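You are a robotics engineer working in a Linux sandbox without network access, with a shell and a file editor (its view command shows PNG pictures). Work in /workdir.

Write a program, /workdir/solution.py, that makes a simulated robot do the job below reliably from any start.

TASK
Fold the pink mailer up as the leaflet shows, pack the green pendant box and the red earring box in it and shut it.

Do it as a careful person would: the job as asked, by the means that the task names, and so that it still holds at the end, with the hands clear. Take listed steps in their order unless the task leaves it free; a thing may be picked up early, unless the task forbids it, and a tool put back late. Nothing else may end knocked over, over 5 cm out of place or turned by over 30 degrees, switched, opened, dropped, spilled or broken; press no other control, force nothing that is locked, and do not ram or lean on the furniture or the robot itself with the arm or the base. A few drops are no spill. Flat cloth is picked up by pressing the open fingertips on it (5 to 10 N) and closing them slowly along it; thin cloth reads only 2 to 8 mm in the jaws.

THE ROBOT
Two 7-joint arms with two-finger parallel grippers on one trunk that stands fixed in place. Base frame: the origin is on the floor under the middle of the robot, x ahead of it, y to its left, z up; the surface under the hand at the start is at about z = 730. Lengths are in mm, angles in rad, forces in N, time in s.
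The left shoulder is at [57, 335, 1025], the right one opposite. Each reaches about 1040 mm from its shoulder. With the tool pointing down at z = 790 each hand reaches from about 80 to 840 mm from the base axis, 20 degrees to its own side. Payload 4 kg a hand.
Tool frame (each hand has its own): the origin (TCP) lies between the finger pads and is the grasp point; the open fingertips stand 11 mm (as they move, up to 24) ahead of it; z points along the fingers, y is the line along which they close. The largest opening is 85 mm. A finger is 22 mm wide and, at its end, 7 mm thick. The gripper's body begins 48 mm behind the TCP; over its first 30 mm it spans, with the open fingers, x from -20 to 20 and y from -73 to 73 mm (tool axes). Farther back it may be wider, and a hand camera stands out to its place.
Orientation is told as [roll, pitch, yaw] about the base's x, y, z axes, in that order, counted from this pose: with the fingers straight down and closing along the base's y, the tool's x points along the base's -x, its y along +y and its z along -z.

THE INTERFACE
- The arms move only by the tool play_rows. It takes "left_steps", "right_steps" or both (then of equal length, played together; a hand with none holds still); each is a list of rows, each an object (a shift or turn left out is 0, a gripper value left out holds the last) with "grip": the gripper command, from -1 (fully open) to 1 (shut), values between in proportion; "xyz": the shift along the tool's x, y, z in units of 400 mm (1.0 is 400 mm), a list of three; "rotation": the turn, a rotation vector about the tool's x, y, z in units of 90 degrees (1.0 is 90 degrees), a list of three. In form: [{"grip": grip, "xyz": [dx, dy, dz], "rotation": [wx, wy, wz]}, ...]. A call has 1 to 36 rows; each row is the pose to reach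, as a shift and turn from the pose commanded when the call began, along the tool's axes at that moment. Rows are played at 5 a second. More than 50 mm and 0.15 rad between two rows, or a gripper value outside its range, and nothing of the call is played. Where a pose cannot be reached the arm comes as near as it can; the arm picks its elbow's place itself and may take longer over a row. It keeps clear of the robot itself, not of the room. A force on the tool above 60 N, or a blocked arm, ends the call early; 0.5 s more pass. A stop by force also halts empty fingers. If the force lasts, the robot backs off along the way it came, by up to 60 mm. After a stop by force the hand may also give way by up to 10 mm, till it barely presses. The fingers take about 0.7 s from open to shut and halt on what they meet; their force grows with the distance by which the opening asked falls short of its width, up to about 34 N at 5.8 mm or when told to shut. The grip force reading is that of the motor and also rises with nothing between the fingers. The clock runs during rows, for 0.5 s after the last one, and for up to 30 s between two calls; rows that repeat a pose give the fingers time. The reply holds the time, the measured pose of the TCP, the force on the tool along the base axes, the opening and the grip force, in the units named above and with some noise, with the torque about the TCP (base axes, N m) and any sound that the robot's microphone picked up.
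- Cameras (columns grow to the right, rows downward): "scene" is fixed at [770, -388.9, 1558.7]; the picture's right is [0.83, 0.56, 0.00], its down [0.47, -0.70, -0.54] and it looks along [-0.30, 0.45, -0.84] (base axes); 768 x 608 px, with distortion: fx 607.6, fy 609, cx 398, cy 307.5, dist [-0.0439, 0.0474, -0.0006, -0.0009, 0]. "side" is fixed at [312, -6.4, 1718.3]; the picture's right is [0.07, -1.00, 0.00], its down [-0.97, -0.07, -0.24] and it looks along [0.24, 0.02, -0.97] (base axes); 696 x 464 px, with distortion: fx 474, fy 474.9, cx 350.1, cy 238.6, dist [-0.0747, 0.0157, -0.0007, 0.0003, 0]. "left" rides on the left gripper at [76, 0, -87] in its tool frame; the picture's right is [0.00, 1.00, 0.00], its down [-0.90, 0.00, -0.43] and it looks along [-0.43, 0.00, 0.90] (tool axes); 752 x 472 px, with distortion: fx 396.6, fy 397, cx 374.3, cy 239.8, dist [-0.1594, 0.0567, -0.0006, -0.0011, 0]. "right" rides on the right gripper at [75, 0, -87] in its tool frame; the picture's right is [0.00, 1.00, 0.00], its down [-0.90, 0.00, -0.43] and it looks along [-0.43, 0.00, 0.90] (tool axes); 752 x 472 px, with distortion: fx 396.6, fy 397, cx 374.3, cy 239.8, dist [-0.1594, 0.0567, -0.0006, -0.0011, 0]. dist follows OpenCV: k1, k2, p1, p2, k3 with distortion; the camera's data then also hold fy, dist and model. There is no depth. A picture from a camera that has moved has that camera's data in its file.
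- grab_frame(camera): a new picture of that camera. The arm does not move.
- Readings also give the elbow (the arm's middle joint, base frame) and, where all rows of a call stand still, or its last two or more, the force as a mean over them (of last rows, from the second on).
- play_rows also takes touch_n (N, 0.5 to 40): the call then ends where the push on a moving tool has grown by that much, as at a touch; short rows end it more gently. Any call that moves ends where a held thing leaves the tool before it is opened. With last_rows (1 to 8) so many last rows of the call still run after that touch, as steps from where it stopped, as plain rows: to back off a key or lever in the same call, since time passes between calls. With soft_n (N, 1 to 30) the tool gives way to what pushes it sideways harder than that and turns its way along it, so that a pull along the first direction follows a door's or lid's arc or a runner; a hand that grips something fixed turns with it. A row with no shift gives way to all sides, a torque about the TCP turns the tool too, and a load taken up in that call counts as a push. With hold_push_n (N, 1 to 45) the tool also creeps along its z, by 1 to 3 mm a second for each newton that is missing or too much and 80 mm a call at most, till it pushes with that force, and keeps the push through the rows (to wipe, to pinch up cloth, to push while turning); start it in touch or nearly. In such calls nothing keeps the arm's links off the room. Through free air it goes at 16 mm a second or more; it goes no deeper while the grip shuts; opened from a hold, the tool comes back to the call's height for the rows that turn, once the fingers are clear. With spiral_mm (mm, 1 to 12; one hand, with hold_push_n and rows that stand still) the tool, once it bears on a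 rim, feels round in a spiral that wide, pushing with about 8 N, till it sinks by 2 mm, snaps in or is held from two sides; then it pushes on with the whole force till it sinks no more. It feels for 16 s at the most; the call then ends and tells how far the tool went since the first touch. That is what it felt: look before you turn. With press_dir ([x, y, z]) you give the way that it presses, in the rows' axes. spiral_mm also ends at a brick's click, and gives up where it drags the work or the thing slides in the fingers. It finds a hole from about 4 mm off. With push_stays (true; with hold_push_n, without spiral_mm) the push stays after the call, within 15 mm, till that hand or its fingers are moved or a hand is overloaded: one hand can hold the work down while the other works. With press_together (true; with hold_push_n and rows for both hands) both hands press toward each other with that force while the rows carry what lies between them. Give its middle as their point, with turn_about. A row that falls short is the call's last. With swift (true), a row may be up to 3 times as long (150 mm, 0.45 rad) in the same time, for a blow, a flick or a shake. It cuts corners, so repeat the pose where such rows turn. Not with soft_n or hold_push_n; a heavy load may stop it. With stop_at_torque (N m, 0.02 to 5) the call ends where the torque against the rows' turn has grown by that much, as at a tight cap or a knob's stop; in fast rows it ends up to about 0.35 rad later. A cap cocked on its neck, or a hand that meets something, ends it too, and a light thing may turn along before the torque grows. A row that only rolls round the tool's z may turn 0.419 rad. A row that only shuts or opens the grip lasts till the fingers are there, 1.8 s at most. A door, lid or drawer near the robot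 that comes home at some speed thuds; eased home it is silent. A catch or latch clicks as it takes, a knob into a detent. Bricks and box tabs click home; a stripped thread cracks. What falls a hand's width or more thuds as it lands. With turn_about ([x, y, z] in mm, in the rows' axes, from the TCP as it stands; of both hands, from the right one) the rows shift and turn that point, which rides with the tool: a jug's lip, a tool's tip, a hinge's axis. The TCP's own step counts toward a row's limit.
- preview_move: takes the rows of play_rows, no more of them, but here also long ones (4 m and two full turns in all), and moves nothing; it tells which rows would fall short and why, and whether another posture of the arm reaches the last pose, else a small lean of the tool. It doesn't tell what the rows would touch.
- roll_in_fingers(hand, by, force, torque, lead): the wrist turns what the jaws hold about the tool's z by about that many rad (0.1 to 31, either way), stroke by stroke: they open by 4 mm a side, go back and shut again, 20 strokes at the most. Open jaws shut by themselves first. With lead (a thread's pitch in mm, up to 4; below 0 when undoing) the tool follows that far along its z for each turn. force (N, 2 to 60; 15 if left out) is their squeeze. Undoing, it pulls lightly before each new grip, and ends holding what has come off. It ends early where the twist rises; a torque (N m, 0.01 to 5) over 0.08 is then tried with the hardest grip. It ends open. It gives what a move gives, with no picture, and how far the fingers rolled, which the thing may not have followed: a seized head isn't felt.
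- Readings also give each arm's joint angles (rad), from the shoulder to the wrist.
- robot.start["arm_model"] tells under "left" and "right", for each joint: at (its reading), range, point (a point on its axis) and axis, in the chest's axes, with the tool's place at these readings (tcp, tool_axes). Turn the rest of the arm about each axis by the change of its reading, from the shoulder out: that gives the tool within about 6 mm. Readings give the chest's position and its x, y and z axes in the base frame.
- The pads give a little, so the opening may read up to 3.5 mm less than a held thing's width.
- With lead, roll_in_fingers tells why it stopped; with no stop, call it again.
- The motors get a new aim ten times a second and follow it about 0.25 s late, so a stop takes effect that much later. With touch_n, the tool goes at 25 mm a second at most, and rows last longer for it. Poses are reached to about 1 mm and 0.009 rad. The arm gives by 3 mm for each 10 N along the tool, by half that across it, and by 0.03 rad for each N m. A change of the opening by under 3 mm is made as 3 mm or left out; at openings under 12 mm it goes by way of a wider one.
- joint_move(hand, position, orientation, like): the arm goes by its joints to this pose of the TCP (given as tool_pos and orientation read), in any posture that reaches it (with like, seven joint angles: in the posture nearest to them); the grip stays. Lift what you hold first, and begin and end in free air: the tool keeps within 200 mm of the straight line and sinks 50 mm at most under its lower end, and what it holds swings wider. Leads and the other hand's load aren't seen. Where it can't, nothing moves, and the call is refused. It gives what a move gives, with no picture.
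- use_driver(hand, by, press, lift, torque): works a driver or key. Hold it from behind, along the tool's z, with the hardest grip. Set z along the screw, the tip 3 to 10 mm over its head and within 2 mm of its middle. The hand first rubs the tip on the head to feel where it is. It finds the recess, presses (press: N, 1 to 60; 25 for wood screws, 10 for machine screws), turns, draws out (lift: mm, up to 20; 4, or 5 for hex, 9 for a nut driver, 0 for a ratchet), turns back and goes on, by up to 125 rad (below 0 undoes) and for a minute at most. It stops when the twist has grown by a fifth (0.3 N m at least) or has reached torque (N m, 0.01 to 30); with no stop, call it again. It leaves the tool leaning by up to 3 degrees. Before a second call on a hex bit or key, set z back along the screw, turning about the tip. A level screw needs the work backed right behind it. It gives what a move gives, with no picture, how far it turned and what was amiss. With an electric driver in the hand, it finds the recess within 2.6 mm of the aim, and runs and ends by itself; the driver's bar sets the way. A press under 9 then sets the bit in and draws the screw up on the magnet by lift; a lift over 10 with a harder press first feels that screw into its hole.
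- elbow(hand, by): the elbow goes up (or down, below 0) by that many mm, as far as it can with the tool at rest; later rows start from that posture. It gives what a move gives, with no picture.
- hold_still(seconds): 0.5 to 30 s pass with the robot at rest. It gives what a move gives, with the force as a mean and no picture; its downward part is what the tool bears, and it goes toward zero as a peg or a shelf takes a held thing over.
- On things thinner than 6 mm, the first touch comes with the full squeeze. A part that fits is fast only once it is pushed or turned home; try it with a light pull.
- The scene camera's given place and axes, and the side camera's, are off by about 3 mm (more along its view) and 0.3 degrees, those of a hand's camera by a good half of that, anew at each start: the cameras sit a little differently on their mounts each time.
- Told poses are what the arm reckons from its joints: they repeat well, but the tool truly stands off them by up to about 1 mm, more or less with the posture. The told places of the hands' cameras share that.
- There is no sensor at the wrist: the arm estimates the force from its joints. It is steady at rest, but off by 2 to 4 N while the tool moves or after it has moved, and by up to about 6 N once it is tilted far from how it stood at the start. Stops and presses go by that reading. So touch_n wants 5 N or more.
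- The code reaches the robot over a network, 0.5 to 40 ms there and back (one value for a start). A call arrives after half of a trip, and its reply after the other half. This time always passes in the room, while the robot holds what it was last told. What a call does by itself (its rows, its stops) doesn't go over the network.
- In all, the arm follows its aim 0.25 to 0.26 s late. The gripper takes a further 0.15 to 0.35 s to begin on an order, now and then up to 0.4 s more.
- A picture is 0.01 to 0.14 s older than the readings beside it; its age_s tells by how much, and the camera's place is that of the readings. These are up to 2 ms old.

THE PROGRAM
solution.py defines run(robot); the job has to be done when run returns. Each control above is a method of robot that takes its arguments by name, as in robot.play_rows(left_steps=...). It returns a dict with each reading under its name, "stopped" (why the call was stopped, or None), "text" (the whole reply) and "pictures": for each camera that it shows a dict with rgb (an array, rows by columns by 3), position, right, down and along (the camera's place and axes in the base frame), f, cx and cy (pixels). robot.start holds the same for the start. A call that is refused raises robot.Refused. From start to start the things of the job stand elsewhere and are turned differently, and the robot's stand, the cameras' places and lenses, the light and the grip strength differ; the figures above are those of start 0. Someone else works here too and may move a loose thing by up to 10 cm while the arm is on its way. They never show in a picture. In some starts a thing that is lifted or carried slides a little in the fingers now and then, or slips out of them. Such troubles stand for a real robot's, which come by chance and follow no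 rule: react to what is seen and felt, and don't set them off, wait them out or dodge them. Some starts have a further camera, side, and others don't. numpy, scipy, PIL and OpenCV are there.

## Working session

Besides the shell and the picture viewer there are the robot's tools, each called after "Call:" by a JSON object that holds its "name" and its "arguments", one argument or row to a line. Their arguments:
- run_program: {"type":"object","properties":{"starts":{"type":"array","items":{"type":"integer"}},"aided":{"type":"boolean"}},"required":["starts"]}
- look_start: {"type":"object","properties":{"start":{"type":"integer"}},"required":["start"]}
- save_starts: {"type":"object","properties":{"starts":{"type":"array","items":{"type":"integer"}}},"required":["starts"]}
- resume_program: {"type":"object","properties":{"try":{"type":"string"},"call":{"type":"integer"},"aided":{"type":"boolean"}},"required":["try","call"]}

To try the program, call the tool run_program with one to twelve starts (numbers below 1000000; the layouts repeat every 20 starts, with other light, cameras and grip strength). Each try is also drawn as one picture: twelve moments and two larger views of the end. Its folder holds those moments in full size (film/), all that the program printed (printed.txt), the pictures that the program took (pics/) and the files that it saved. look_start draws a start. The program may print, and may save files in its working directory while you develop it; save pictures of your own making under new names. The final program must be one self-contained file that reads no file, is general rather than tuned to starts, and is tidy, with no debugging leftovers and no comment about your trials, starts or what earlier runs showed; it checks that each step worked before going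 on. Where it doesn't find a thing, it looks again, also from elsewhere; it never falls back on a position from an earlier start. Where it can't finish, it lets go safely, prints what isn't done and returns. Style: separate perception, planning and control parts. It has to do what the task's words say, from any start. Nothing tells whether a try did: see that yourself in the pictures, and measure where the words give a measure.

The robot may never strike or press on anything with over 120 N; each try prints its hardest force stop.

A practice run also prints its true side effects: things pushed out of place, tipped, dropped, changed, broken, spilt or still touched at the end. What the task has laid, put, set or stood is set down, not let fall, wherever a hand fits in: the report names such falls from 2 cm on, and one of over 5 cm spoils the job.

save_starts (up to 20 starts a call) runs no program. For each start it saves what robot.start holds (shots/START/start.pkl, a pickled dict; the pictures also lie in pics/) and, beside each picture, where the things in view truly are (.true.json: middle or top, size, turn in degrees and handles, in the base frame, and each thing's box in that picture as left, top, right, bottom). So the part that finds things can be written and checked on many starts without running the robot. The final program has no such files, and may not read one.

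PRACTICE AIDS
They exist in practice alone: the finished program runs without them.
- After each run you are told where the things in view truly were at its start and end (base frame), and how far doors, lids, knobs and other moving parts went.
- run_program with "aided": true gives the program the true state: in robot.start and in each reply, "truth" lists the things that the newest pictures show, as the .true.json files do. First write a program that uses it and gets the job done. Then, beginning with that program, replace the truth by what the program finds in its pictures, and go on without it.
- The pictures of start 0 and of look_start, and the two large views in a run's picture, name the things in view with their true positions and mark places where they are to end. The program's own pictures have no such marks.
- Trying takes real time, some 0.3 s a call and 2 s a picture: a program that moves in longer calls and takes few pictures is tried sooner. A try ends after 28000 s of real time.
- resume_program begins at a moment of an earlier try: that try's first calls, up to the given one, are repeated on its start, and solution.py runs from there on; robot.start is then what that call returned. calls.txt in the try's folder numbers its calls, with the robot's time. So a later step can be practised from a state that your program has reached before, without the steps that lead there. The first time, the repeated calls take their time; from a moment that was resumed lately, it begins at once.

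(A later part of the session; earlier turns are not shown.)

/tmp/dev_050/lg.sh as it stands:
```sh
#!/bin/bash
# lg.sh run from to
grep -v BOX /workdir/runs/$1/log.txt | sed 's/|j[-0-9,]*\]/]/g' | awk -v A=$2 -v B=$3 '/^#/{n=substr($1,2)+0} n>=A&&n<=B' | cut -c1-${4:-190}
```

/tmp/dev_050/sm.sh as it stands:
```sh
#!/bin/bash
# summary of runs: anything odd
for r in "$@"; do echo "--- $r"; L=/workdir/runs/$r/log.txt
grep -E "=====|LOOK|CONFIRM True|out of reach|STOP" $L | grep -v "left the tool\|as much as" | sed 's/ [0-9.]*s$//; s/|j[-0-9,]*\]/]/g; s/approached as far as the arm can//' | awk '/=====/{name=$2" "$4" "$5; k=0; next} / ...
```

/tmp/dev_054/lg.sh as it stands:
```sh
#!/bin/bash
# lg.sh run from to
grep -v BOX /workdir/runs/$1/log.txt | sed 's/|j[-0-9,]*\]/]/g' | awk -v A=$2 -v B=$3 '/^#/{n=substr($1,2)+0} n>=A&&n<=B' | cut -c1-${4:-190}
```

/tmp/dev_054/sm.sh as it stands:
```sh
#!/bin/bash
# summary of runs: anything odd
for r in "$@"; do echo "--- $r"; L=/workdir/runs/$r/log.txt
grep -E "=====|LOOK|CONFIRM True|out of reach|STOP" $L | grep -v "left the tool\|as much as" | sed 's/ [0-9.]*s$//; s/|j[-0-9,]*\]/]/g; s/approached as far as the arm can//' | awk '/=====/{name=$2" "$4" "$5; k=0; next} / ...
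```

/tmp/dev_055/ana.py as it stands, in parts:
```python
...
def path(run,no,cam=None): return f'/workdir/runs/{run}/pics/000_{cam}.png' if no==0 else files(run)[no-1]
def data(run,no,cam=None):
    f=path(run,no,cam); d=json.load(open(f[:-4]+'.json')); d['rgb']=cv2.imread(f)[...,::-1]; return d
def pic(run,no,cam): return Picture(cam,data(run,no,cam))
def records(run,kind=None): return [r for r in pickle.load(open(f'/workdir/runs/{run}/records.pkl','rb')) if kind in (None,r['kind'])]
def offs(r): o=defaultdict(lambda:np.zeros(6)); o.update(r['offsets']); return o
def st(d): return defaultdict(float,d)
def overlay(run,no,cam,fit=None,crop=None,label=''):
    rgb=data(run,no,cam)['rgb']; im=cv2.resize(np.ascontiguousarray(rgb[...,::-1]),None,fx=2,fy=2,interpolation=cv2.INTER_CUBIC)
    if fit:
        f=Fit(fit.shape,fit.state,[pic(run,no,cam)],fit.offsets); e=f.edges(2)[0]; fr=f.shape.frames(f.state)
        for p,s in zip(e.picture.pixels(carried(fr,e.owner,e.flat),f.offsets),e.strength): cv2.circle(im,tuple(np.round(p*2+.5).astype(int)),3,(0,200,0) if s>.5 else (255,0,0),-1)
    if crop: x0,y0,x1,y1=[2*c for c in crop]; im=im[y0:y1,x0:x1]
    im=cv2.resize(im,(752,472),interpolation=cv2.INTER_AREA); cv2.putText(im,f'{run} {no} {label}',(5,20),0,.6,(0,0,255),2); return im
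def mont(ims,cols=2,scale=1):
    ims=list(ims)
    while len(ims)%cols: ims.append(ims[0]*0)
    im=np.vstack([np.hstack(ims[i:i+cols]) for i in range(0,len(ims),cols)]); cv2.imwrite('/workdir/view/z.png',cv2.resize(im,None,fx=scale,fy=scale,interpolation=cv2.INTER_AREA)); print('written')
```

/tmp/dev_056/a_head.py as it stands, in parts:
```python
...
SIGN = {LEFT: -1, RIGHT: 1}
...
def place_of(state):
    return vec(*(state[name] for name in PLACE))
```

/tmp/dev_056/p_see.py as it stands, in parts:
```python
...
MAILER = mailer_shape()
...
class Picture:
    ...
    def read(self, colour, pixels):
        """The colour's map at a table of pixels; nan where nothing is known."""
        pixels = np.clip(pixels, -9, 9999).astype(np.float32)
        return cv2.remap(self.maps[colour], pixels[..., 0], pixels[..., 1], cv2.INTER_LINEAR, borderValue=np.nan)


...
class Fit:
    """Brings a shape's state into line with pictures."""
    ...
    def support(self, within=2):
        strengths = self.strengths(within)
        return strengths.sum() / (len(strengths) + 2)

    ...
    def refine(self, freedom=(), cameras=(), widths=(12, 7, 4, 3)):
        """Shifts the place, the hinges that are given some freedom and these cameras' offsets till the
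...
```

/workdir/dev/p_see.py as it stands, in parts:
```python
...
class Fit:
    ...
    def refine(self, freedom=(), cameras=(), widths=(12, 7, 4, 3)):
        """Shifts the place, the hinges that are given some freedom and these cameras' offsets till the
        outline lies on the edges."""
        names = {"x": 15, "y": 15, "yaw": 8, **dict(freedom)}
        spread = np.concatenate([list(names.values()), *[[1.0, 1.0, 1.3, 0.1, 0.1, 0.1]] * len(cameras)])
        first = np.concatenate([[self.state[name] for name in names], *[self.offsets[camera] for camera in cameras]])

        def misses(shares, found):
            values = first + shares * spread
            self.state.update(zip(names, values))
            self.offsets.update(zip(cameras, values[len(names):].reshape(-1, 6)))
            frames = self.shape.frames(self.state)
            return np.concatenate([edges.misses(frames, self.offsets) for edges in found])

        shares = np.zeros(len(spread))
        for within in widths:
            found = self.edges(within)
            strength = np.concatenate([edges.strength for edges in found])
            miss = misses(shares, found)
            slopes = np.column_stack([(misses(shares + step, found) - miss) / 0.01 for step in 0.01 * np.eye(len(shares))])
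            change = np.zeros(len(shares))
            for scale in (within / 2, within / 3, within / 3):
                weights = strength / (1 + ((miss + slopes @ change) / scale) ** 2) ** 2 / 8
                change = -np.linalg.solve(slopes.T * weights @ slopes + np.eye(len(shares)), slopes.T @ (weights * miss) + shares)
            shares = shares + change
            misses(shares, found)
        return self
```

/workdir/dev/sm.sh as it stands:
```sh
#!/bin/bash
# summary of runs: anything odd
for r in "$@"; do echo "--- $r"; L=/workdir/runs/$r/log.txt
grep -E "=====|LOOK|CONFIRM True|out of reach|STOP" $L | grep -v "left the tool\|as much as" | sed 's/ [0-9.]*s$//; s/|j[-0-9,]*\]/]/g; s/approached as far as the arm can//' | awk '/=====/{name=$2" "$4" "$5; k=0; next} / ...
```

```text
truly, parts that move: pink mailer left back ear turns from 90 (shut) to 0 (open) degrees: 0 at the start, -27.8 to 146.9 on the way, 89.5 at the end; pink mailer left inner wall turns from 90 (shut) to 0 (open) degrees: 0 at the start, 0 to 109.8 on the way, 86.9 at the end; pink mailer left wall top turns from 90 (shut) to 0 (open) degrees: 0 at the start, -4.3 to 94.1 on the way, 92.5 at the end; pink mailer left outer wall turns from 90 (shut) to 0 (open) degrees: -0 at the start, -0.1 to 90.4 on the way, 89.6 at the end; pink mailer left lid wing turns from 90 (shut) to 0 (open) degrees: 0 at the start, 0 to 155.9 on the way, 90.6 at the end; pink mailer back wall turns from 90 (shut) to 0 (open) degrees: -0 at the start, -0.1 to 148.4 on the way, 91.2 at the end; pink mailer left front ear turns from 90 (shut) to 0 (open) degrees: -0 at the start, -36.4 to 155.2 on the way, 89.5 at the end; pink mailer lid turns from 90 (shut) to 0 (open) degrees: -0 at the start, -5.4 to 91.4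 on the way, 91.3 at the end
forced drop 62
While packing the green pendant box: dropped on purpose.
Done #342 t712
back=91 flap=88 front=89 LBE=90 LFE=90 LI=87 LO=90 LS=92 LW=91 lid=91 RBE=90 RFE=90 RI=86 RO=90 RS=93 RW=94 -112,433,1

start 90: the program ran to its end; ended at 706 s after 346 calls; force stops 0; side effects: none; picture: runs/061_start90/film.png
truly, at the start (base frame, mm): pink mailer middle [558.0, 21.0, 731.0], turned -47.0 degrees; green pendant box middle [735.0, -231.0, 740.0], turned -74.0 degrees; pink mailer inside top [561.0, 23.0, 733.0], turned -47.0 degrees; red earring box middle [597.0, -199.0, 741.0], turned -96.0 degrees; folded teal t-shirt middle [565.0, -351.0, 760.0], turned -89.0 degrees; folded teal t-shirt middle [573.0, -348.0, 740.0], turned -91.0 degrees; pink mailer left back ear middle [549.0, 155.0, 731.0], turned to 0.0 degrees (shut 90.0, open 0.0); pink mailer left outer wall middle [478.0, 105.0, 731.0], turned to -0.0 degrees (shut 90.0, open 0.0); pink mailer left wall top middle [454.0, 131.0, 731.0], turned to 0.0 degrees (shut 90.0, open 0.0); pink mailer back wall middle [621.0, 80.0, 731.0], turned to -0.0 degrees (shut 90.0, open 0.0); pink mailer left inner wall middle [430.0, 157.0, 731.0], turned to 0.0 degrees (shut 90.0, open 0.0); pink mailer left lid wing middle [617.0, 208.0, 731.0], turned to 0.0 degrees (shut 90.0, open 0.0); pink mailer left front ear middle [425.0, 38.0, 731.0], turned to -0.0 degrees (shut 90.0, open 0.0); pink mailer lid middle [683.0, 138.0, 731.0], turned to -0.0 degrees (shut 90.0, open 0.0); pink mailer front wall middle [495.0, -38.0, 731.0], turned to 0.0 degrees (shut 90.0, open 0.0); pink mailer right back ear middle [691.0, 4.0, 731.0], turned to 0.0 degrees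 (shut 90.0, open 0.0)
truly, at the end (base frame, mm): pink mailer middle [436.0, 37.0, 731.0], turned -90.0 degrees; green pendant box middle [435.0, 71.0, 743.0], turned -90.0 degrees; pink mailer inside top [440.0, 37.0, 733.0], turned -90.0 degrees; red earring box middle [439.0, -2.0, 744.0], turned 0.0 degrees; pink mailer right wall top middle [437.0, -44.0, 796.0], turned to 92.9 degrees (shut 90.0, open 0.0); pink mailer right outer wall middle [437.0, -47.0, 764.0], turned to 89.6 degrees (shut 90.0, open 0.0); pink mailer left wall top middle [436.0, 117.0, 796.0], turned to 92.7 degrees (shut 90.0, open 0.0); pink mailer right front ear middle [406.0, -44.0, 763.0], turned to 89.5 degrees (shut 90.0, open 0.0); pink mailer right inner wall middle [437.0, -40.0, 764.0], turned to 86.4 degrees (shut 90.0, open 0.0); pink mailer right lid wing middle [438.0, -34.0, 770.0], turned to 92.8 degrees (shut 90.0, open 0.0); pink mailer right back ear middle [466.0, -43.0, 762.0], turned to 89.5 degrees (shut 90.0, open 0.0); pink mailer left front ear middle [405.0, 117.0, 763.0], turned to 89.5 degrees (shut 90.0, open 0.0); pink mailer left outer wall middle [436.0, 120.0, 764.0], turned to 89.6 degrees (shut 90.0, open 0.0); pink mailer left inner wall middle [436.0, 113.0, 764.0], turned to 86.7 degrees (shut 90.0, open 0.0); pink mailer left lid wing middle [437.0, 109.0, 770.0], turned to 90.4 degrees (shut 90.0, open 0.0); pink mailer left back ear middle [465.0, 117.0, 762.0], turned to 89.5 degrees (shut 90.0, open 0.0)
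truly, parts that move: pink mailer left back ear turns from 90 (shut) to 0 (open) degrees: 0 at the start, -26 to 146 on the way, 89.5 at the end; pink mailer left outer wall turns from 90 (shut) to 0 (open) degrees: -0 at the start, -0.4 to 90.4 on the way, 89.6 at the end; pink mailer left wall top turns from 90 (shut) to 0 (open) degrees: 0 at the start, -5.1 to 98.6 on the way, 92.7 at the end; pink mailer back wall turns from 90 (shut) to 0 (open) degrees: -0 at the start, -0 to 147.4 on the way, 91.2 at the end; pink mailer left inner wall turns from 90 (shut) to 0 (open) degrees: 0 at the start, 0 to 109.4 on the way, 86.7 at the end; pink mailer left lid wing turns from 90 (shut) to 0 (open) degrees: 0 at the start, 0 to 155.3 on the way, 90.4 at the end; pink mailer left front ear turns from 90 (shut) to 0 (open) degrees: -0 at the start, -39.2 to 157.2 on the way, 89.5 at the end; pink mailer lid turns from 90 (shut) to 0 (open) degrees: -0 at the start, -4.8 to 91.4 on the way, 91.4 at the end
Done #344 t705
back=91 flap=88 front=89 LBE=90 LFE=90 LI=87 LO=90 LS=93 LW=90 lid=91 RBE=90 RFE=90 RI=86 RO=90 RS=93 RW=93 -37,436,0

start 91: the program ran to its end; ended at 835 s after 450 calls; force stops 0; side effects: none; picture: runs/061_start91/film.png
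truly, at the start (base frame, mm): pink mailer middle [323.0, 48.0, 731.0], turned -70.0 degrees; green pendant box middle [593.0, -145.0, 740.0], turned -99.0 degrees; pink mailer inside top [327.0, 49.0, 733.0], turned -70.0 degrees; red earring box middle [503.0, -140.0, 741.0], turned -106.0 degrees; folded teal t-shirt middle [415.0, -301.0, 760.0], turned -89.0 degrees; folded teal t-shirt middle [423.0, -298.0, 740.0], turned -91.0 degrees; pink mailer right inner wall middle [388.0, -128.0, 731.0], turned to 0.0 degrees (shut 90.0, open 0.0); pink mailer left lid wing middle [451.0, 197.0, 731.0], turned to 0.0 degrees (shut 90.0, open 0.0); pink mailer left back ear middle [367.0, 175.0, 731.0], turned to 0.0 degrees (shut 90.0, open 0.0); pink mailer lid middle [484.0, 107.0, 731.0], turned to -0.0 degrees (shut 90.0, open 0.0); pink mailer back wall middle [404.0, 78.0, 731.0], turned to -0.0 degrees (shut 90.0, open 0.0); pink mailer right wall top middle [375.0, -95.0, 731.0], turned to 0.0 degrees (shut 90.0, open 0.0); pink mailer tuck flap middle [560.0, 135.0, 731.0], turned to -0.0 degrees (shut 90.0, open 0.0); pink mailer left outer wall middle [283.0, 157.0, 731.0], turned to -0.0 degrees (shut 90.0, open 0.0); pink mailer right lid wing middle [517.0, 17.0, 731.0], turned to 0.0 degrees (shut 90.0, open 0.0); pink mailer left wall top middle [270.0, 190.0, 731.0], turned to 0.0 degrees (shut 90.0, open 0.0)
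truly, at the end (base frame, mm): pink mailer middle [403.0, 65.0, 731.0], turned -91.0 degrees; pink mailer inside top [407.0, 65.0, 733.0], turned -91.0 degrees; red earring box middle [400.0, 28.0, 744.0], turned -90.0 degrees; pink mailer right wall top middle [402.0, -15.0, 796.0], turned to 93.0 degrees (shut 90.0, open 0.0); pink mailer right outer wall middle [402.0, -18.0, 764.0], turned to 89.6 degrees (shut 90.0, open 0.0); pink mailer left wall top middle [404.0, 146.0, 796.0], turned to 92.2 degrees (shut 90.0, open 0.0); pink mailer right lid wing middle [403.0, -6.0, 770.0], turned to 92.0 degrees (shut 90.0, open 0.0); pink mailer right inner wall middle [402.0, -11.0, 764.0], turned to 86.3 degrees (shut 90.0, open 0.0); pink mailer right front ear middle [371.0, -14.0, 763.0], turned to 89.5 degrees (shut 90.0, open 0.0); pink mailer right back ear middle [431.0, -15.0, 762.0], turned to 89.5 degrees (shut 90.0, open 0.0); pink mailer left front ear middle [374.0, 146.0, 763.0], turned to 89.5 degrees (shut 90.0, open 0.0); pink mailer left outer wall middle [404.0, 149.0, 764.0], turned to 89.6 degrees (shut 90.0, open 0.0); pink mailer left inner wall middle [404.0, 142.0, 764.0], turned to 87.1 degrees (shut 90.0, open 0.0); pink mailer left lid wing middle [405.0, 135.0, 770.0], turned to 95.4 degrees (shut 90.0, open 0.0); folded teal t-shirt middle [415.0, -301.0, 760.0], turned -89.0 degrees; pink mailer left back ear middle [434.0, 145.0, 762.0], turned to 89.5 degrees (shut 90.0, open 0.0)
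truly, parts that move: pink mailer right inner wall turns from 90 (shut) to 0 (open) degrees: 0 at the start, -3.9 to 109.8 on the way, 86.3 at the end; pink mailer left lid wing turns from 90 (shut) to 0 (open) degrees: 0 at the start, 0 to 163.6 on the way, 95.4 at the end; pink mailer left back ear turns from 90 (shut) to 0 (open) degrees: 0 at the start, -27.8 to 144.3 on the way, 89.5 at the end; pink mailer lid turns from 90 (shut) to 0 (open) degrees: -0 at the start, -5 to 91.4 on the way, 91.4 at the end; pink mailer back wall turns from 90 (shut) to 0 (open) degrees: -0 at the start, -0 to 148.4 on the way, 91.1 at the end; pink mailer right wall top turns from 90 (shut) to 0 (open) degrees: 0 at the start, -5.8 to 105.2 on the way, 93 at the end; pink mailer tuck flap turns from 90 (shut) to 0 (open) degrees: -0 at the start, -0 to 129.8 on the way, 88.2 at the end; pink mailer left outer wall turns from 90 (shut) to 0 (open) degrees: -0 at the start, -0.2 to 90.4 on the way, 89.6 at the end
While setting both walls upright: the mailer is not where it was.
Done #448 t835
back=91 flap=88 front=89 LBE=90 LFE=90 LI=87 LO=90 LS=92 LW=95 lid=91 RBE=90 RFE=90 RI=86 RO=90 RS=93 RW=92 -65,403,-1
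```

```bash
cd /workdir/dev; ./sm.sh 061_start91 | cut -c1-200; grep -n "@g" /workdir/runs/061_start91/log.txt | sed 's/|j[-0-9,]*\]/]/g' | cut -c1-170 | tail -8; echo; for r in /workdir/runs/061_start*; do echo -n "$(basename $r) "; awk '/=====/{n=$0;k=0} /LOOK/{k++; if(k==2) printf "[%s] ", substr(n,7,22)}' $r/log.txt; echo; done
```

```text
--- 061_start91
  raising front wall (2):  -1.1,0.1,-0.7 sup 0.84
  raising front wall (3):  0.1,-1.6,0.0 sup 0.77
  raising front wall (4):  -0.6,-1.2,0.2 sup 0.76 front=64/61
  setting walls upright:   CONFIRM True err -0.3,-1.8,0.2 n222 m0.73
  setting walls upright (2):  -0.7,-0.9,0.0 sup 0.87 back=85/86 front=89/88
  folding right ears (1):  -0.0,-1.0,0.1 sup 0.76 RFE=80/92 RBE=90/89 front=88/79
  folding left ears (1):  -0.1,-1.9,0.0 sup 0.82 LFE=88/91 LBE=85/83 front=88/78 RFE=81/92
  raising left side (1):  -0.3,-0.5,-0.9 sup 0.79 LO=40/37 LI=11/17 front=87/78 RFE=81/92
  rolling left side (1):  0.0,-1.5,-0.4 sup 0.81 LO=84/90 LI=24/106 flap=-10/0 RFE=81/92
  rolling left side (2):  2.2,-1.1,-0.2 sup 0.81 LO=86/90 LI=94/86 flap=-9/0 RFE=81/92
  raising right side (1):  -1.0,-0.7,-0.0 sup 0.73 flap=-9/0 RFE=82/92
  raising right side (2):  -1.3,-1.7,0.1 sup 0.78 RO=34/38 RI=15/8 flap=-11/0 RFE=82/92 RW=10/0
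  packing green pendant (2):  0.7,-1.1,-0.2 sup 0.84 flap=-8/0
347:#364 t677 pack:1580/set_down R[-33,1,15|-1,0,1|w49]  @g-101,408,0 z18 tilt13 STOP stopped in row 1 (right hand): the force on the tool changed by as much as 
377:#392 t720 fold_flap_and_left_wing:1437 R[56,59,118|1,-0,3|w3] back=90 @p-67,405,1 @g-101,402,0 z13 @r-33,403,2 z14
383:#398 t737 fold_flap_and_left_wing:1445 L[-102,84,110|4,1,0|w0]  @g-101,404,0 z13
384:#399 t741 fold_flap_and_left_wing:1446/push_round L[-41,39,111|2,0,-2|w0] LW=163 @p-66,408,0 tilt1 @g-100,406,-1 z14 tilt1 @r-32,406,1 z15 tilt1
388:#403 t752 fold_flap_and_left_wing:1448 R[189,57,185|0,1,0|w50]  @g-101,404,0 z13
416:#430 t804 shut_lid:1467 R[9,-0,150|-1,1,2|w48] back=91 flap=91 lid=20 @p-66,403,0 @g-101,401,-1 z13 @r-32,400,1 z14
423:#437 t814 shut_lid:1470 R[8,-13,78|-1,0,1|w49] flap=124 lid=68 @p-64,401,-1 @g-99,399,-2 z13 @r-28,397,0 z14
425:#439 t816 shut_lid:1470 R[8,-22,75|-0,0,4|w63] flap=101 lid=76 @g-100,401,-1 z13

061_start80 [raising the front wall] [rolling the left side ] [packing the red earrin] 
061_start81 [raising the front wall] 
061_start82 [raising the front wall] [rolling the left side ] 
061_start83 [raising the front wall] [setting both walls upr] [rolling the left side ] [packing the green pend] 
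061_start84 [raising the front wall] [packing the red earrin] 
061_start85 [raising the front wall] [packing the green pend] 
061_start86 [raising the front wall] [rolling the left side ] [packing the green pend] 
061_start87 
061_start88 [rolling the left side ] [packing the red earrin] 
061_start89 [packing the red earrin] 
061_start90 [raising the front wall] 
061_start91 [raising the front wall] [setting both walls upr] [rolling the left side ] [raising the right side] [packing the green pend] 
```

View /workdir/runs/061_start91/film.png

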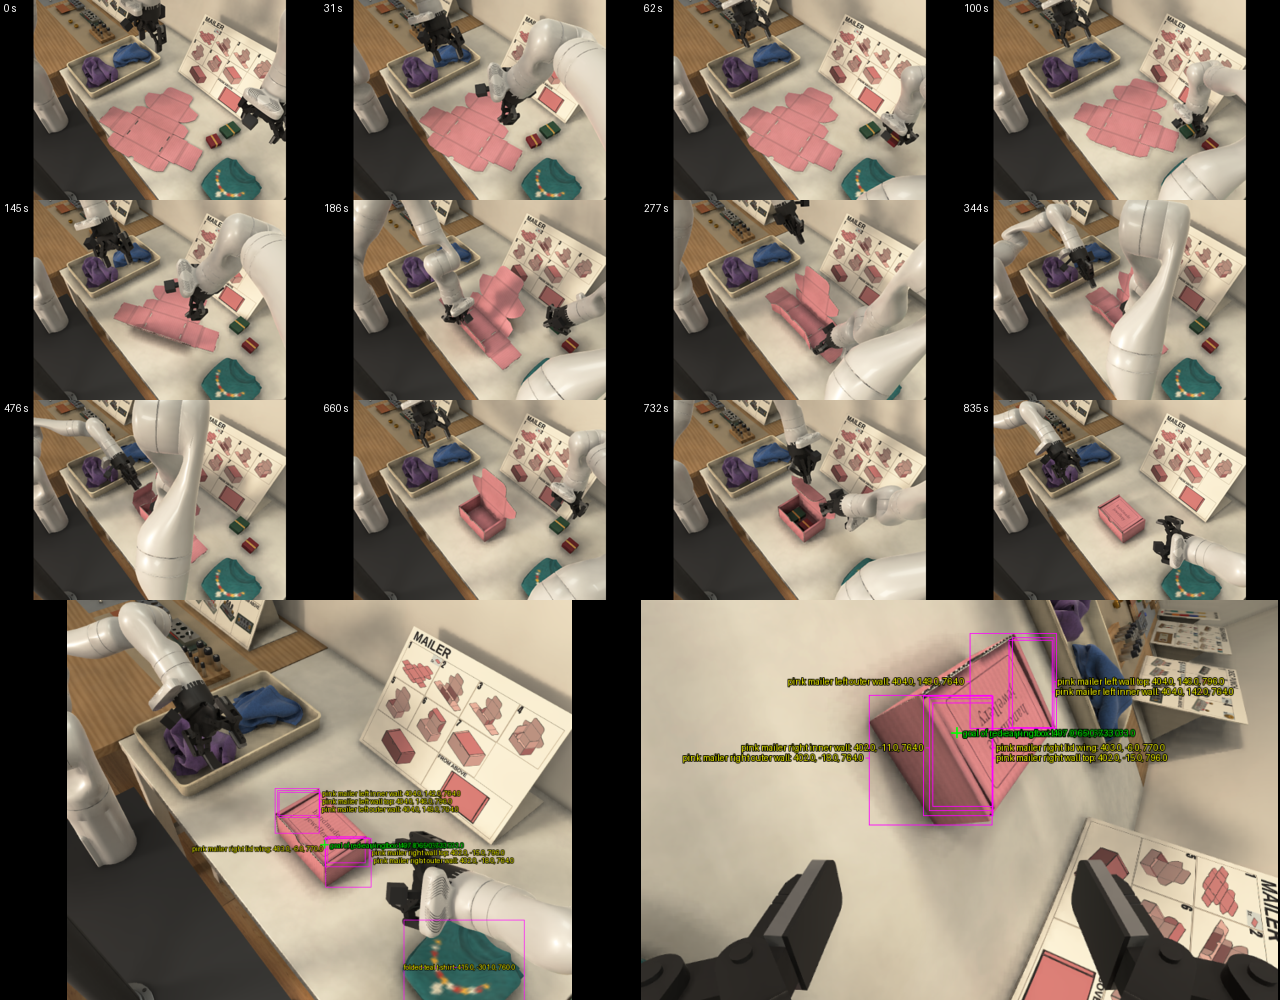

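```bash
cd /workdir/dev; cat ana.py | head -60; cat ev.py | head -50
```

```text
import sys,glob,json,pickle,time,cv2,numpy as np
G={}; exec(compile(''.join(open(f'/workdir/dev/{f}.py').read() for f in ('a_head','p_see','p_eyes','b_pose','c_plan')),'see','exec'),G); globals().update(G)
import functools
@functools.lru_cache(None)
def files(run): return sorted((f for f in glob.glob(f'/workdir/runs/{run}/pics/*.png') if '/000_' not in f),key=lambda f:int(f.split('/')[-1].split('_')[0]))
def path(run,no,cam=None): return f'/workdir/runs/{run}/pics/000_{cam}.png' if no==0 else files(run)[no-1]
def data(run,no,cam=None):
    f=path(run,no,cam); d=json.load(open(f[:-4]+'.json')); d['rgb']=cv2.imread(f)[...,::-1]; return d
def pic(run,no,cam): return Picture(cam,data(run,no,cam))
def records(run,kind=None): return [r for r in pickle.load(open(f'/workdir/runs/{run}/records.pkl','rb')) if kind in (None,r['kind'])]
def offs(r): o=defaultdict(lambda:np.zeros(6)); o.update(r['offsets']); return o
def st(d): return defaultdict(float,d)
def overlay(run,no,cam,fit=None,crop=None,label=''):
    rgb=data(run,no,cam)['rgb']; im=cv2.resize(np.ascontiguousarray(rgb[...,::-1]),None,fx=2,fy=2,interpolation=cv2.INTER_CUBIC)
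    if fit:
        f=Fit(fit.shape,fit.state,[pic(run,no,cam)],fit.offsets); e=f.edges(2)[0]; fr=f.shape.frames(f.state)
        for p,s in zip(e.picture.pixels(carried(fr,e.owner,e.flat),f.offsets),e.strength): cv2.circle(im,tuple(np.round(p*2+.5).astype(int)),3,(0,200,0) if s>.5 else (255,0,0),-1)
    if crop: x0,y0,x1,y1=[2*c for c in crop]; im=im[y0:y1,x0:x1]
    im=cv2.resize(im,(752,472),interpolation=cv2.INTER_AREA); cv2.putText(im,f'{run} {no} {label}',(5,20),0,.6,(0,0,255),2); return im
def mont(ims,cols=2,scale=1):
    ims=list(ims)
    while len(ims)%cols: ims.append(ims[0]*0)
    im=np.vstack([np.hstack(ims[i:i+cols]) for i in range(0,len(ims),cols)]); cv2.imwrite('/workdir/view/z.png',cv2.resize(im,None,fx=scale,fy=scale,interpolation=cv2.INTER_AREA)); print('written')
"""re-evaluates the recorded looks with the present perception: ev.py out.pkl runs..."""
import sys; sys.path.insert(0,'/workdir/dev')
from ana import *
from multiprocessing import Pool
class Rb: start={'pictures':{}}
def one(run):
    cv2.setNumThreads(1); out=[]
    for r in records(run):
        if r['kind'] not in('follow','moved'): continue
        P=[pic(run,*p) for p in r['pics']]; e=Eyes(Rb); e.offsets=offs(r); T=st(r['truth'])
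        if r['kind']=='moved': out.append((run,r['n'],'moved',e.has_moved(st(r['state']),P),np.abs(place_of(st(r['state']))-place_of(T)).max())); continue
        g=e.follow_mailer(st(r['state']),P,r['hinges'],r['locked'])
        if g is None: out.append((run,r['n'],'none')); continue
        out.append((run,r['n'],'follow',place_of(g)-place_of(T),Fit(MAILER,g,P,e.offsets).support(),{h:g[h]-T[h] for h in r['hinges']}))
    return out
if __name__=='__main__':
    with Pool(2) as p: O=sum(p.map(one,sys.argv[2:],1),[])
    pickle.dump(O,open(sys.argv[1],'wb'))
```

```bash
cd /workdir/dev; cat > /tmp/v91.py <<'E'
import sys; sys.path.insert(0,'/workdir/dev')
from ana import *
run='061_start91'
R=records(run,'follow')
for r in R:
    P=[pic(run,*p) for p in r['pics']]
    print(r['n'],list(r['hinges']),[round(float(Fit(MAILER,st(r['truth']),[p],offs(r)).refine().support()),2) for p in P])
r=[r for r in R if 'right front ear' in r['hinges']][0]
ims=[]
for p in r['pics']:
    ims.append(overlay(run,*p,Fit(MAILER,st(r['truth']),[],offs(r))))
for p in r['pics']:
    m=np.nan_to_num(pic(run,*p).maps['pink']); ims.append(cv2.cvtColor((m*255).astype(np.uint8),cv2.COLOR_GRAY2BGR))
mont(ims,2,.8)
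E
python3 /tmp/v91.py
```

```text
51 [] [0.99, 0.85]
64 [] [0.99, 0.86]
82 [] [0.99, 0.83]
102 ['front wall'] [0.99, 0.89]
127 ['back wall', 'front wall'] [0.89, 0.79]
140 ['back wall', 'front wall'] [0.89, 0.88]
164 ['back wall', 'front wall'] [0.95, 0.8]
187 ['right front ear', 'right back ear'] [0.94, 0.83]
214 ['left front ear', 'left back ear'] [0.94, 0.79]
244 ['left outer wall', 'left inner wall'] [0.95, 0.77]
261 ['left outer wall', 'left inner wall'] [0.97, 0.71]
280 ['left outer wall', 'left inner wall'] [0.96, 0.63]
291 [] [0.97, 0.62]
318 ['right outer wall', 'right inner wall'] [0.96, 0.75]
337 ['right outer wall', 'right inner wall'] [0.96, 0.79]
348 [] [0.97, 0.79]
368 [] [0.97, 0.8]
388 [] [0.97, 0.79]
406 ['left wing', 'flap'] [0.96, 0.8]
425 ['right wing'] [0.97, 0.93]
448 ['lid', 'flap'] [0.95, 0.88]
written
```

View /workdir/view/z.png

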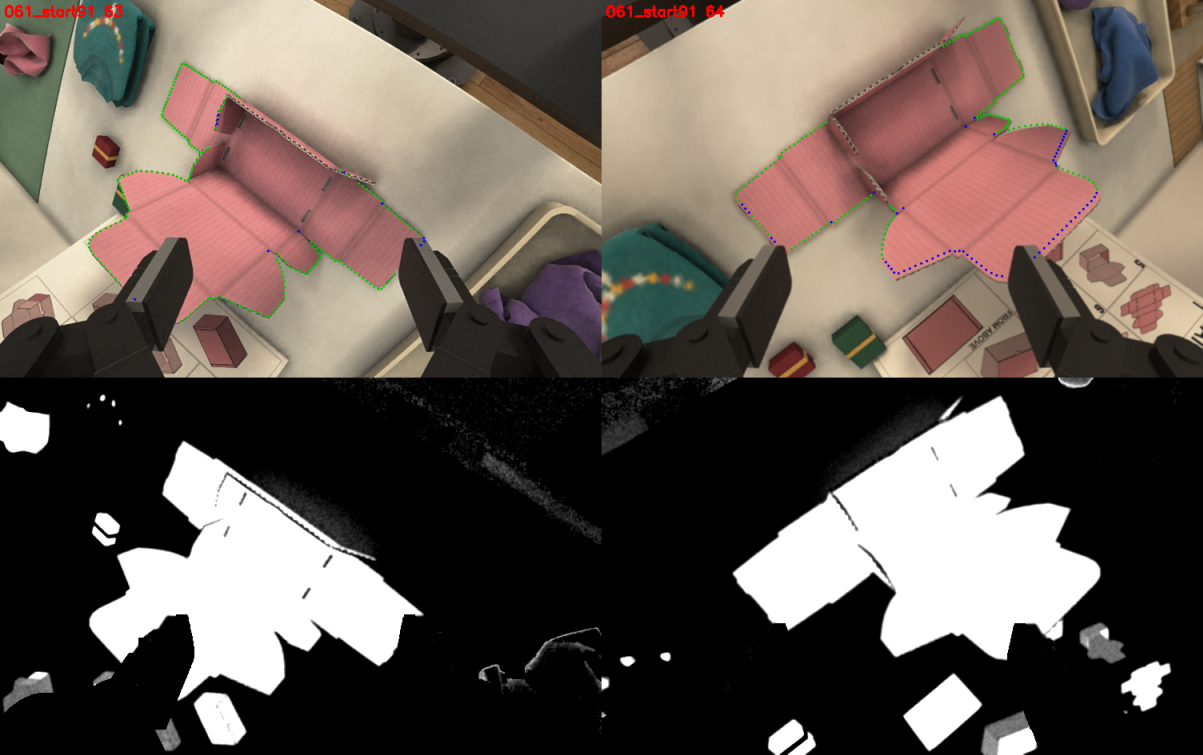

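```bash
cd /workdir/dev; grep -h CAL /workdir/runs/061_start*/log.txt | cut -c1-200; cat > /tmp/v91b.py <<'E'
import sys; sys.path.insert(0,'/workdir/dev')
from ana import *
np.set_printoptions(precision=2,suppress=True,linewidth=200)
run='061_start91'
r=records(run,'calibrate')[0]; P=[pic(run,*p) for p in r['pics']]
o=defaultdict(lambda:np.zeros(6))
f=Fit(MAILER,st(r['state']),P,o).refine()
print([round(float(Fit(MAILER,f.state,[p],f.offsets).support()),2) for p in P])
for k in range(5):
    f.refine(cameras=list(SIGN),widths=(6,3,3)); print(dict(f.offsets),place_of(f.state)-place_of(st(r['truth'])),[round(float(Fit(MAILER,f.state,[p],f.offsets).support()),2) for p in P])
    print('   ',[round(float(Fit(MAILER,st(q['truth']),[pic(run,*q['pics'][1])],f.offsets).refine().support()),2) for q in records(run,'follow')[::3]])
for c in SIGN: d=data(run,0,c); print({k:v for k,v in d.items() if k in('f','fy','cx','cy','dist','model')})
E
python3 /tmp/v91b.py
```

```text
  CAL -0.3,-0.7,-0.4 ['-0.29,0.53,-1.69,-0.01,-0.03,-0.01', '0.63,1.05,-2.72,-0.06,0.05,-0.01']
  CAL 0.4,0.1,-0.6 ['0.51,0.95,0.65,-0.07,0.03,0.03', '0.26,-0.58,-2.42,0.06,0.02,-0.04']
  CAL -1.7,1.1,0.1 ['-1.23,0.85,-2.97,-0.05,-0.10,-0.03', '-1.19,0.38,-1.45,-0.03,-0.08,-0.00']
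  CAL 0.2,-1.9,0.1 ['-1.51,-1.14,-1.94,0.11,-0.13,0.03', '0.38,0.38,-2.32,-0.02,0.05,-0.04']
  CAL 0.2,-1.1,0.4 ['-0.20,0.76,-1.00,-0.07,-0.02,0.03', '-0.95,1.18,-2.21,-0.09,-0.07,-0.04']
  CAL -0.4,-0.6,0.2 ['0.70,0.42,-2.29,-0.02,0.03,0.03', '-0.07,0.73,-2.93,-0.04,-0.01,-0.03']
  CAL -0.6,-0.7,-0.1 ['0.49,1.54,-1.96,-0.12,0.03,-0.06', '-0.97,-0.44,-2.78,0.03,-0.11,0.03']
  CAL -1.1,-0.8,0.1 ['-1.00,-1.28,-1.70,0.12,-0.09,-0.00', '0.08,1.41,-2.17,-0.12,0.05,-0.01']
  CAL -1.8,1.3,0.1 ['-0.22,0.14,-1.72,0.01,-0.02,-0.03', '-0.78,0.24,-3.38,-0.00,-0.06,0.02']
  CAL -0.8,-0.4,0.4 ['-0.69,0.17,-1.64,-0.00,-0.04,-0.02', '-0.78,0.73,-2.32,-0.05,-0.04,0.02']
  CAL 0.2,0.1,0.4 ['-0.75,0.39,-0.10,-0.02,-0.06,-0.00', '-0.17,0.40,-1.08,-0.02,0.01,-0.02']
  CAL None []
  CAL None []
  CAL -0.9,-0.6,0.2 ['-0.79,0.35,0.09,-0.01,-0.07,-0.03', '0.18,-0.08,-0.75,0.00,0.01,0.01']
[0.93, 0.58, 0.99, 0.39]
{'left': array([-0.74,  0.6 ,  0.3 , -0.02, -0.07,  0.  ]), 'right': array([ 0.67,  0.21,  0.7 , -0.02,  0.05, -0.01])} [-1.09 -0.45  0.3 ] [0.98, 0.5, 0.99, 0.38]
    [0.8, 0.86, 0.78, 0.74, 0.61, 0.79, 0.77]
{'left': array([-0.9 ,  0.75,  0.32, -0.01, -0.08,  0.01]), 'right': array([ 1.01,  0.16,  1.3 , -0.03,  0.08, -0.02])} [-1.16 -0.61  0.3 ] [0.97, 0.48, 0.99, 0.4]
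    [0.79, 0.85, 0.77, 0.72, 0.61, 0.79, 0.76]
{'left': array([-0.92,  0.85,  0.34,  0.  , -0.09,  0.02]), 'right': array([ 1.15,  0.02,  1.65, -0.03,  0.1 , -0.03])} [-1.15 -0.67  0.3 ] [0.97, 0.48, 0.99, 0.4]
    [0.78, 0.84, 0.77, 0.71, 0.61, 0.78, 0.75]
{'left': array([-0.92,  0.93,  0.35,  0.01, -0.09,  0.02]), 'right': array([ 1.22, -0.11,  1.87, -0.03,  0.1 , -0.03])} [-1.14 -0.7   0.29] [0.97, 0.48, 0.99, 0.4]
    [0.77, 0.83, 0.76, 0.7, 0.61, 0.78, 0.75]
{'left': array([-0.91,  1.01,  0.34,  0.02, -0.1 ,  0.02]), 'right': array([ 1.25, -0.22,  2.  , -0.03,  0.11, -0.03])} [-1.13 -0.72  0.29] [0.97, 0.48, 0.99, 0.4]
    [0.77, 0.82, 0.76, 0.7, 0.61, 0.78, 0.74]
{'f': 396.6, 'cx': 374.3, 'cy': 239.8, 'fy': 397.0, 'dist': [-0.1594, 0.0567, -0.0006, -0.0011, 0], 'model': 'radial'}
{'f': 396.6, 'cx': 374.3, 'cy': 239.8, 'fy': 397.0, 'dist': [-0.1594, 0.0567, -0.0006, -0.0011, 0], 'model': 'radial'}
```

```bash
cd /workdir/dev; cat > /tmp/v91c.py <<'E'
import sys; sys.path.insert(0,'/workdir/dev')
from ana import *
run='061_start91'
r=records(run,'calibrate')[0]; P=[pic(run,*p) for p in r['pics']]
o=defaultdict(lambda:np.zeros(6))
f=Fit(MAILER,st(r['truth']),P[::2],o).refine()
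mont([overlay(run,*p,f) for p in r['pics']],2,.9)
E
python3 /tmp/v91c.py; ./lg.sh 061_start91 0 45 | cut -c1-150 | head -30
```

```text
written
#1 t4 survey:1775/turn_to L[-65,140,326|2,-1,-2|w85] R[357,23,281|-1,0,-1|w85]  @p-48,323,20 @g145,593,-9 z10 @r140,503,-16 z11
#2 t6 survey:1775/views L[-114,76,292|2,0,-2|w85] R[125,-11,292|-0,2,2|w85] 
#5 t10 survey:1775/views L[-113,77,292|2,1,-2|w85] R[125,-10,292|-2,2,0|w85] 
  CAL None []
#8 t12 survey:1775/views L[55,206,291|2,0,-2|w85] R[294,120,292|-2,1,0|w85] 
#13 t17 survey:1775/views L[-114,77,292|2,0,-2|w85] R[125,-10,292|0,1,-0|w85] 
#16 t21 survey:1775/views L[-113,76,292|1,1,-2|w85] R[126,-10,292|-1,2,1|w85] 
  CAL None []
#19 t23 survey:1775/views L[-174,162,292|3,-0,-1|w85] R[64,76,292|-1,1,0|w85] 
#24 t27 survey:1775/views L[-107,74,291|1,-0,-2|w85] R[131,-12,292|-1,1,1|w85] 
#27 t31 survey:1775/views L[-106,74,292|2,0,-1|w85] R[131,-13,292|-0,-0,1|w85] 
  CAL -0.9,-0.6,0.2 ['-0.79,0.35,0.09,-0.01,-0.07,-0.03', '0.18,-0.08,-0.75,0.00,0.01,0.01']
A [-68. 380.   0.] B [-68. 416.   0.]
===== raising the front wall
#30 t32 unwind:945 L[-107,74,400|2,0,-2|w85] 
#31 t44 unwind:948 L[-108,74,400|2,-0,-2|w85] R[132,-13,292|1,0,0|w85] 
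#32 t45 unwind:950 L[-107,74,292|2,0,-1|w85] 
#33 t47 park:1563/turn_to L[-221,154,269|3,0,-2|w85] R[216,-105,270|-0,2,-2|w85] 
#34 t50 park:1563/pick R[262,35,150|-1,3,0|w65] 
#35 t51 park:1563/reach_round R[217,53,124|-2,1,1|w65] 
#37 t52 park:1563/reach_round R[236,101,106|-1,1,-2|w65] 
#38 t55 park:1563/touches R[240,106,35|-1,1,-0|w65] 
#40 t57 park:1563/touches R[240,108,6|-1,2,-1|w65] 
#41 t59 park:1563/pick R[240,108,7|-2,1,-1|w45] 
#42 t60 park:1563/pick R[241,108,54|-3,1,-1|w45] 
#43 t62 park:1565 R[370,162,54|-2,1,-2|w45]  @r243,599,0 z57 tilt1
#44 t63 park:1566/set_down R[369,161,21|-1,1,-0|w45] 
#45 t64 park:1566/set_down R[370,162,7|-1,1,0|w45]  STOP stopped in row 1 (right hand): the force on the tool changed by as much as 
```

View /workdir/view/z.png

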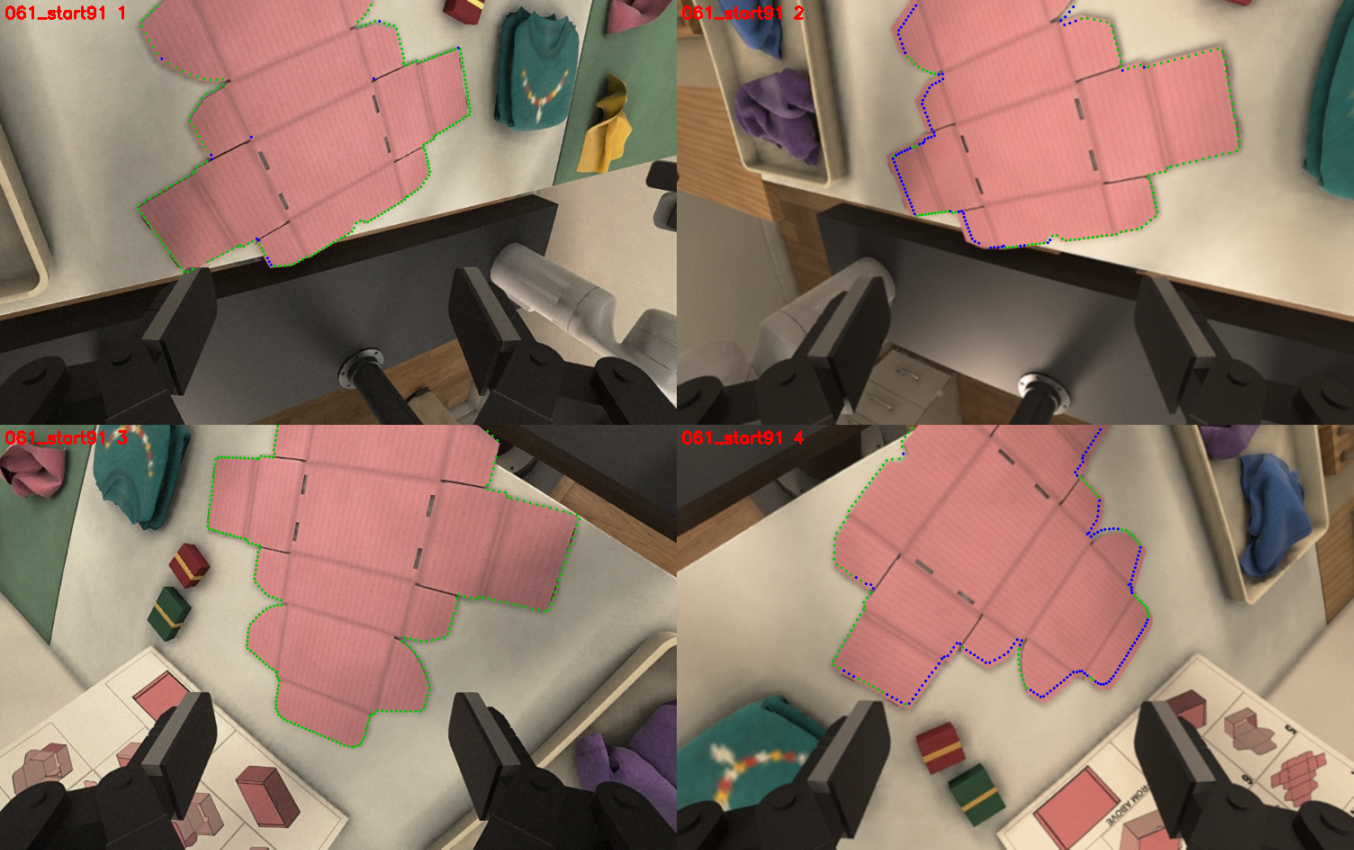

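```bash
cd /workdir/dev; cat > /tmp/v91d.py <<'E'
import sys; sys.path.insert(0,'/workdir/dev')
import ana
from ana import *
np.set_printoptions(precision=2,suppress=True,linewidth=200)
src=''.join(open(f'/workdir/dev/{f}.py').read() for f in ('a_head','p_see','p_eyes','b_pose','c_plan'))
run='061_start91'
for sp in ('[1.0, 1.0, 1.3, 0.1, 0.1, 0.1]','[2.0, 2.0, 3.0, 0.2, 0.2, 0.2]','[3,3,5,.5,.5,.5]'):
  H={}; exec(src.replace('[1.0, 1.0, 1.3, 0.1, 0.1, 0.1]',sp),H)
  for r in records(run,'calibrate')[::2]:
    P=[pic(run,*p) for p in r['pics']]
    o=defaultdict(lambda:np.zeros(6))
    f=H['Fit'](MAILER,st(r['state']),P,o).refine(widths=(12,7))
    f.refine(cameras=list(SIGN),widths=(12,9,7,4,3)); print(sp,dict(f.offsets),place_of(f.state)-place_of(st(r['truth'])),[round(float(Fit(MAILER,f.state,[p],f.offsets).support()),2) for p in P])
    print('   ',[round(float(Fit(MAILER,st(q['truth']),[pic(run,*q['pics'][1])],f.offsets).refine().support()),2) for q in records(run,'follow')[::3]])
E
python3 /tmp/v91d.py | sed 's/array//g'
```

```text
[1.0, 1.0, 1.3, 0.1, 0.1, 0.1] {'left': ([-0.75,  0.61,  0.29, -0.02, -0.07,  0.01]), 'right': ([ 0.73,  0.24,  0.81, -0.02,  0.06, -0.01])} [-1.07 -0.44  0.31] [0.98, 0.5, 0.99, 0.39]
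    [0.8, 0.86, 0.78, 0.74, 0.61, 0.79, 0.77]
[1.0, 1.0, 1.3, 0.1, 0.1, 0.1] {'left': ([-0.78,  0.34,  0.16, -0.01, -0.07, -0.02]), 'right': ([ 0.12, -0.02, -0.75, -0.  ,  0.01,  0.01])} [-0.75 -0.56  0.24] [0.98, 0.58, 0.99, 0.59]
    [0.85, 0.88, 0.8, 0.76, 0.62, 0.79, 0.8]
[2.0, 2.0, 3.0, 0.2, 0.2, 0.2] {'left': ([-0.83,  0.97,  0.19,  0.01, -0.08, -0.03]), 'right': ([ 1.26,  1.57, -0.68, -0.13,  0.1 ,  0.02])} [-0.83 -0.55  0.27] [0.98, 0.46, 0.99, 0.56]
    [0.91, 0.92, 0.85, 0.82, 0.71, 0.81, 0.84]
[2.0, 2.0, 3.0, 0.2, 0.2, 0.2] {'left': ([-0.87,  0.56, -0.11,  0.01, -0.05, -0.17]), 'right': ([ 0.43,  2.42, -5.36, -0.2 ,  0.08,  0.14])} [-1.28 -0.67  0.05] [0.98, 0.41, 0.99, 0.97]
    [0.98, 0.98, 0.96, 0.98, 0.98, 0.96, 0.95]
[3,3,5,.5,.5,.5] {'left': ([-0.56,  1.12,  0.19,  0.03, -0.09, -0.17]), 'right': ([ 0.51,  3.03, -6.75, -0.56,  0.37,  0.29])} [-1.16 -0.67  0.11] [0.97, 0.14, 0.99, 0.98]
    [0.99, 0.99, 0.96, 0.98, 0.98, 0.97, 0.96]
[3,3,5,.5,.5,.5] {'left': ([-0.02,  0.5 , -0.31,  0.01, -0.08, -0.34]), 'right': ([-0.44,  0.4 , -5.93, -0.39,  0.22, -0.03])} [-1.22 -0.22 -0.08] [0.98, 0.52, 0.99, 0.96]
    [0.98, 0.98, 0.95, 0.97, 0.97, 0.95, 0.96]
```

```bash
cd /workdir/dev; cat > /tmp/v91e.py <<'E'
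import sys; sys.path.insert(0,'/workdir/dev')
from ana import *
np.set_printoptions(precision=2,suppress=True,linewidth=200)
src=''.join(open(f'/workdir/dev/{f}.py').read() for f in ('a_head','p_see','p_eyes','b_pose','c_plan'))
run='061_start91'
H={}; exec(src.replace('[1.0, 1.0, 1.3, 0.1, 0.1, 0.1]','[3,3,5,.5,.5,.5]').replace('{"x": 15, "y": 15, "yaw": 8,','{"x": .01, "y": .01, "yaw": .01,'),H)
for r in records(run,'calibrate'):
    P=[pic(run,*p) for p in r['pics']]
    o=defaultdict(lambda:np.zeros(6))
    S=Fit(MAILER,st(r['state']),P[::2],o).refine().refine(cameras=['left']).state
    for p,no in zip(P,r['pics']):
        f=H['Fit'](MAILER,S,[p],o)
        for k in range(3): f.refine(cameras=[p.camera],widths=(12,9,7,4,3))
        d=data(run,*no)
        print(no,f.offsets[p.camera],round(float(f.support()),2),d.get('age_s'),np.round(p.eye))
E
python3 /tmp/v91e.py | sed 's/array//g'; grep -E "^#(1|2|5|8|13|16) " /workdir/runs/061_start91/log.txt | cut -c1-250
```

```text
(1, 'left') [-1.27  0.66  0.91 -0.04 -0.06 -0.05] 0.97 0.052 [-224.  428.  382.]
(2, 'right') [  0.07   1.59 -11.32   0.21  -0.62   0.1 ] 0.98 0.042 [116. 429. 382.]
(3, 'left') [ 0.13  1.11  0.23  0.04 -0.22 -0.04] 0.99 0.03 [-191.  288.  395.]
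(4, 'right') [ 0.33  5.45 -7.41 -0.38  0.32  0.54] 0.99 0.03 [ 82. 289. 397.]
(9, 'left') [-1.42  0.7   0.91 -0.04 -0.07 -0.01] 0.98 0.039 [-225.  428.  381.]
(10, 'right') [  0.38   1.53 -11.37   0.2   -0.53   0.11] 0.98 0.029 [117. 429. 383.]
(11, 'left') [-0.08  1.15  0.15  0.04 -0.21 -0.08] 0.99 0.045 [-190.  288.  396.]
(12, 'right') [-0.38  4.81 -7.17 -0.22  0.13  0.59] 0.99 0.035 [ 83. 289. 396.]
(17, 'left') [-1.36  0.44  0.68 -0.02 -0.07 -0.03] 0.98 0.051 [-218.  428.  381.]
(18, 'right') [  0.15   1.45 -11.28   0.19  -0.51   0.07] 0.98 0.051 [123. 429. 382.]
(19, 'left') [-0.4   0.98 -0.07  0.07 -0.17 -0.05] 0.99 0.043 [-183.  287.  396.]
(20, 'right') [-0.63  4.73 -7.05 -0.17  0.1   0.52] 0.99 0.033 [ 89. 289. 396.]
#1 t4 survey:1775/turn_to L[-65,140,326|2,-1,-2|w85|j77,32,88,88,-32,90,10] R[357,23,281|-1,0,-1|w85|j41,19,47,94,-15,74,8]  @p-48,323,20 @g145,593,-9 z10 @r140,503,-16 z11
#2 t6 survey:1775/views L[-114,76,292|2,0,-2|w85|j90,10,101,116,-37,75,25] R[125,-11,292|-0,2,2|w85|j55,4,35,112,-31,58,-5] 
#5 t10 survey:1775/views L[-113,77,292|2,1,-2|w85|j110,2,113,116,-30,68,166] R[125,-10,292|-2,2,0|w85|j-32,10,-61,110,-17,53,132] 
#8 t12 survey:1775/views L[55,206,291|2,0,-2|w85|j162,-33,129,83,2,62,124] R[294,120,292|-2,1,0|w85|j-29,32,-49,83,-1,67,137] 
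#13 t17 survey:1775/views L[-114,77,292|2,0,-2|w85|j76,32,111,116,-50,96,45] R[125,-10,292|0,1,-0|w85|j26,4,5,112,-29,57,-7] 
#16 t21 survey:1775/views L[-113,76,292|1,1,-2|w85|j107,2,110,116,-30,68,165] R[126,-10,292|-1,2,1|w85|j-44,23,-86,110,4,50,110] 
```

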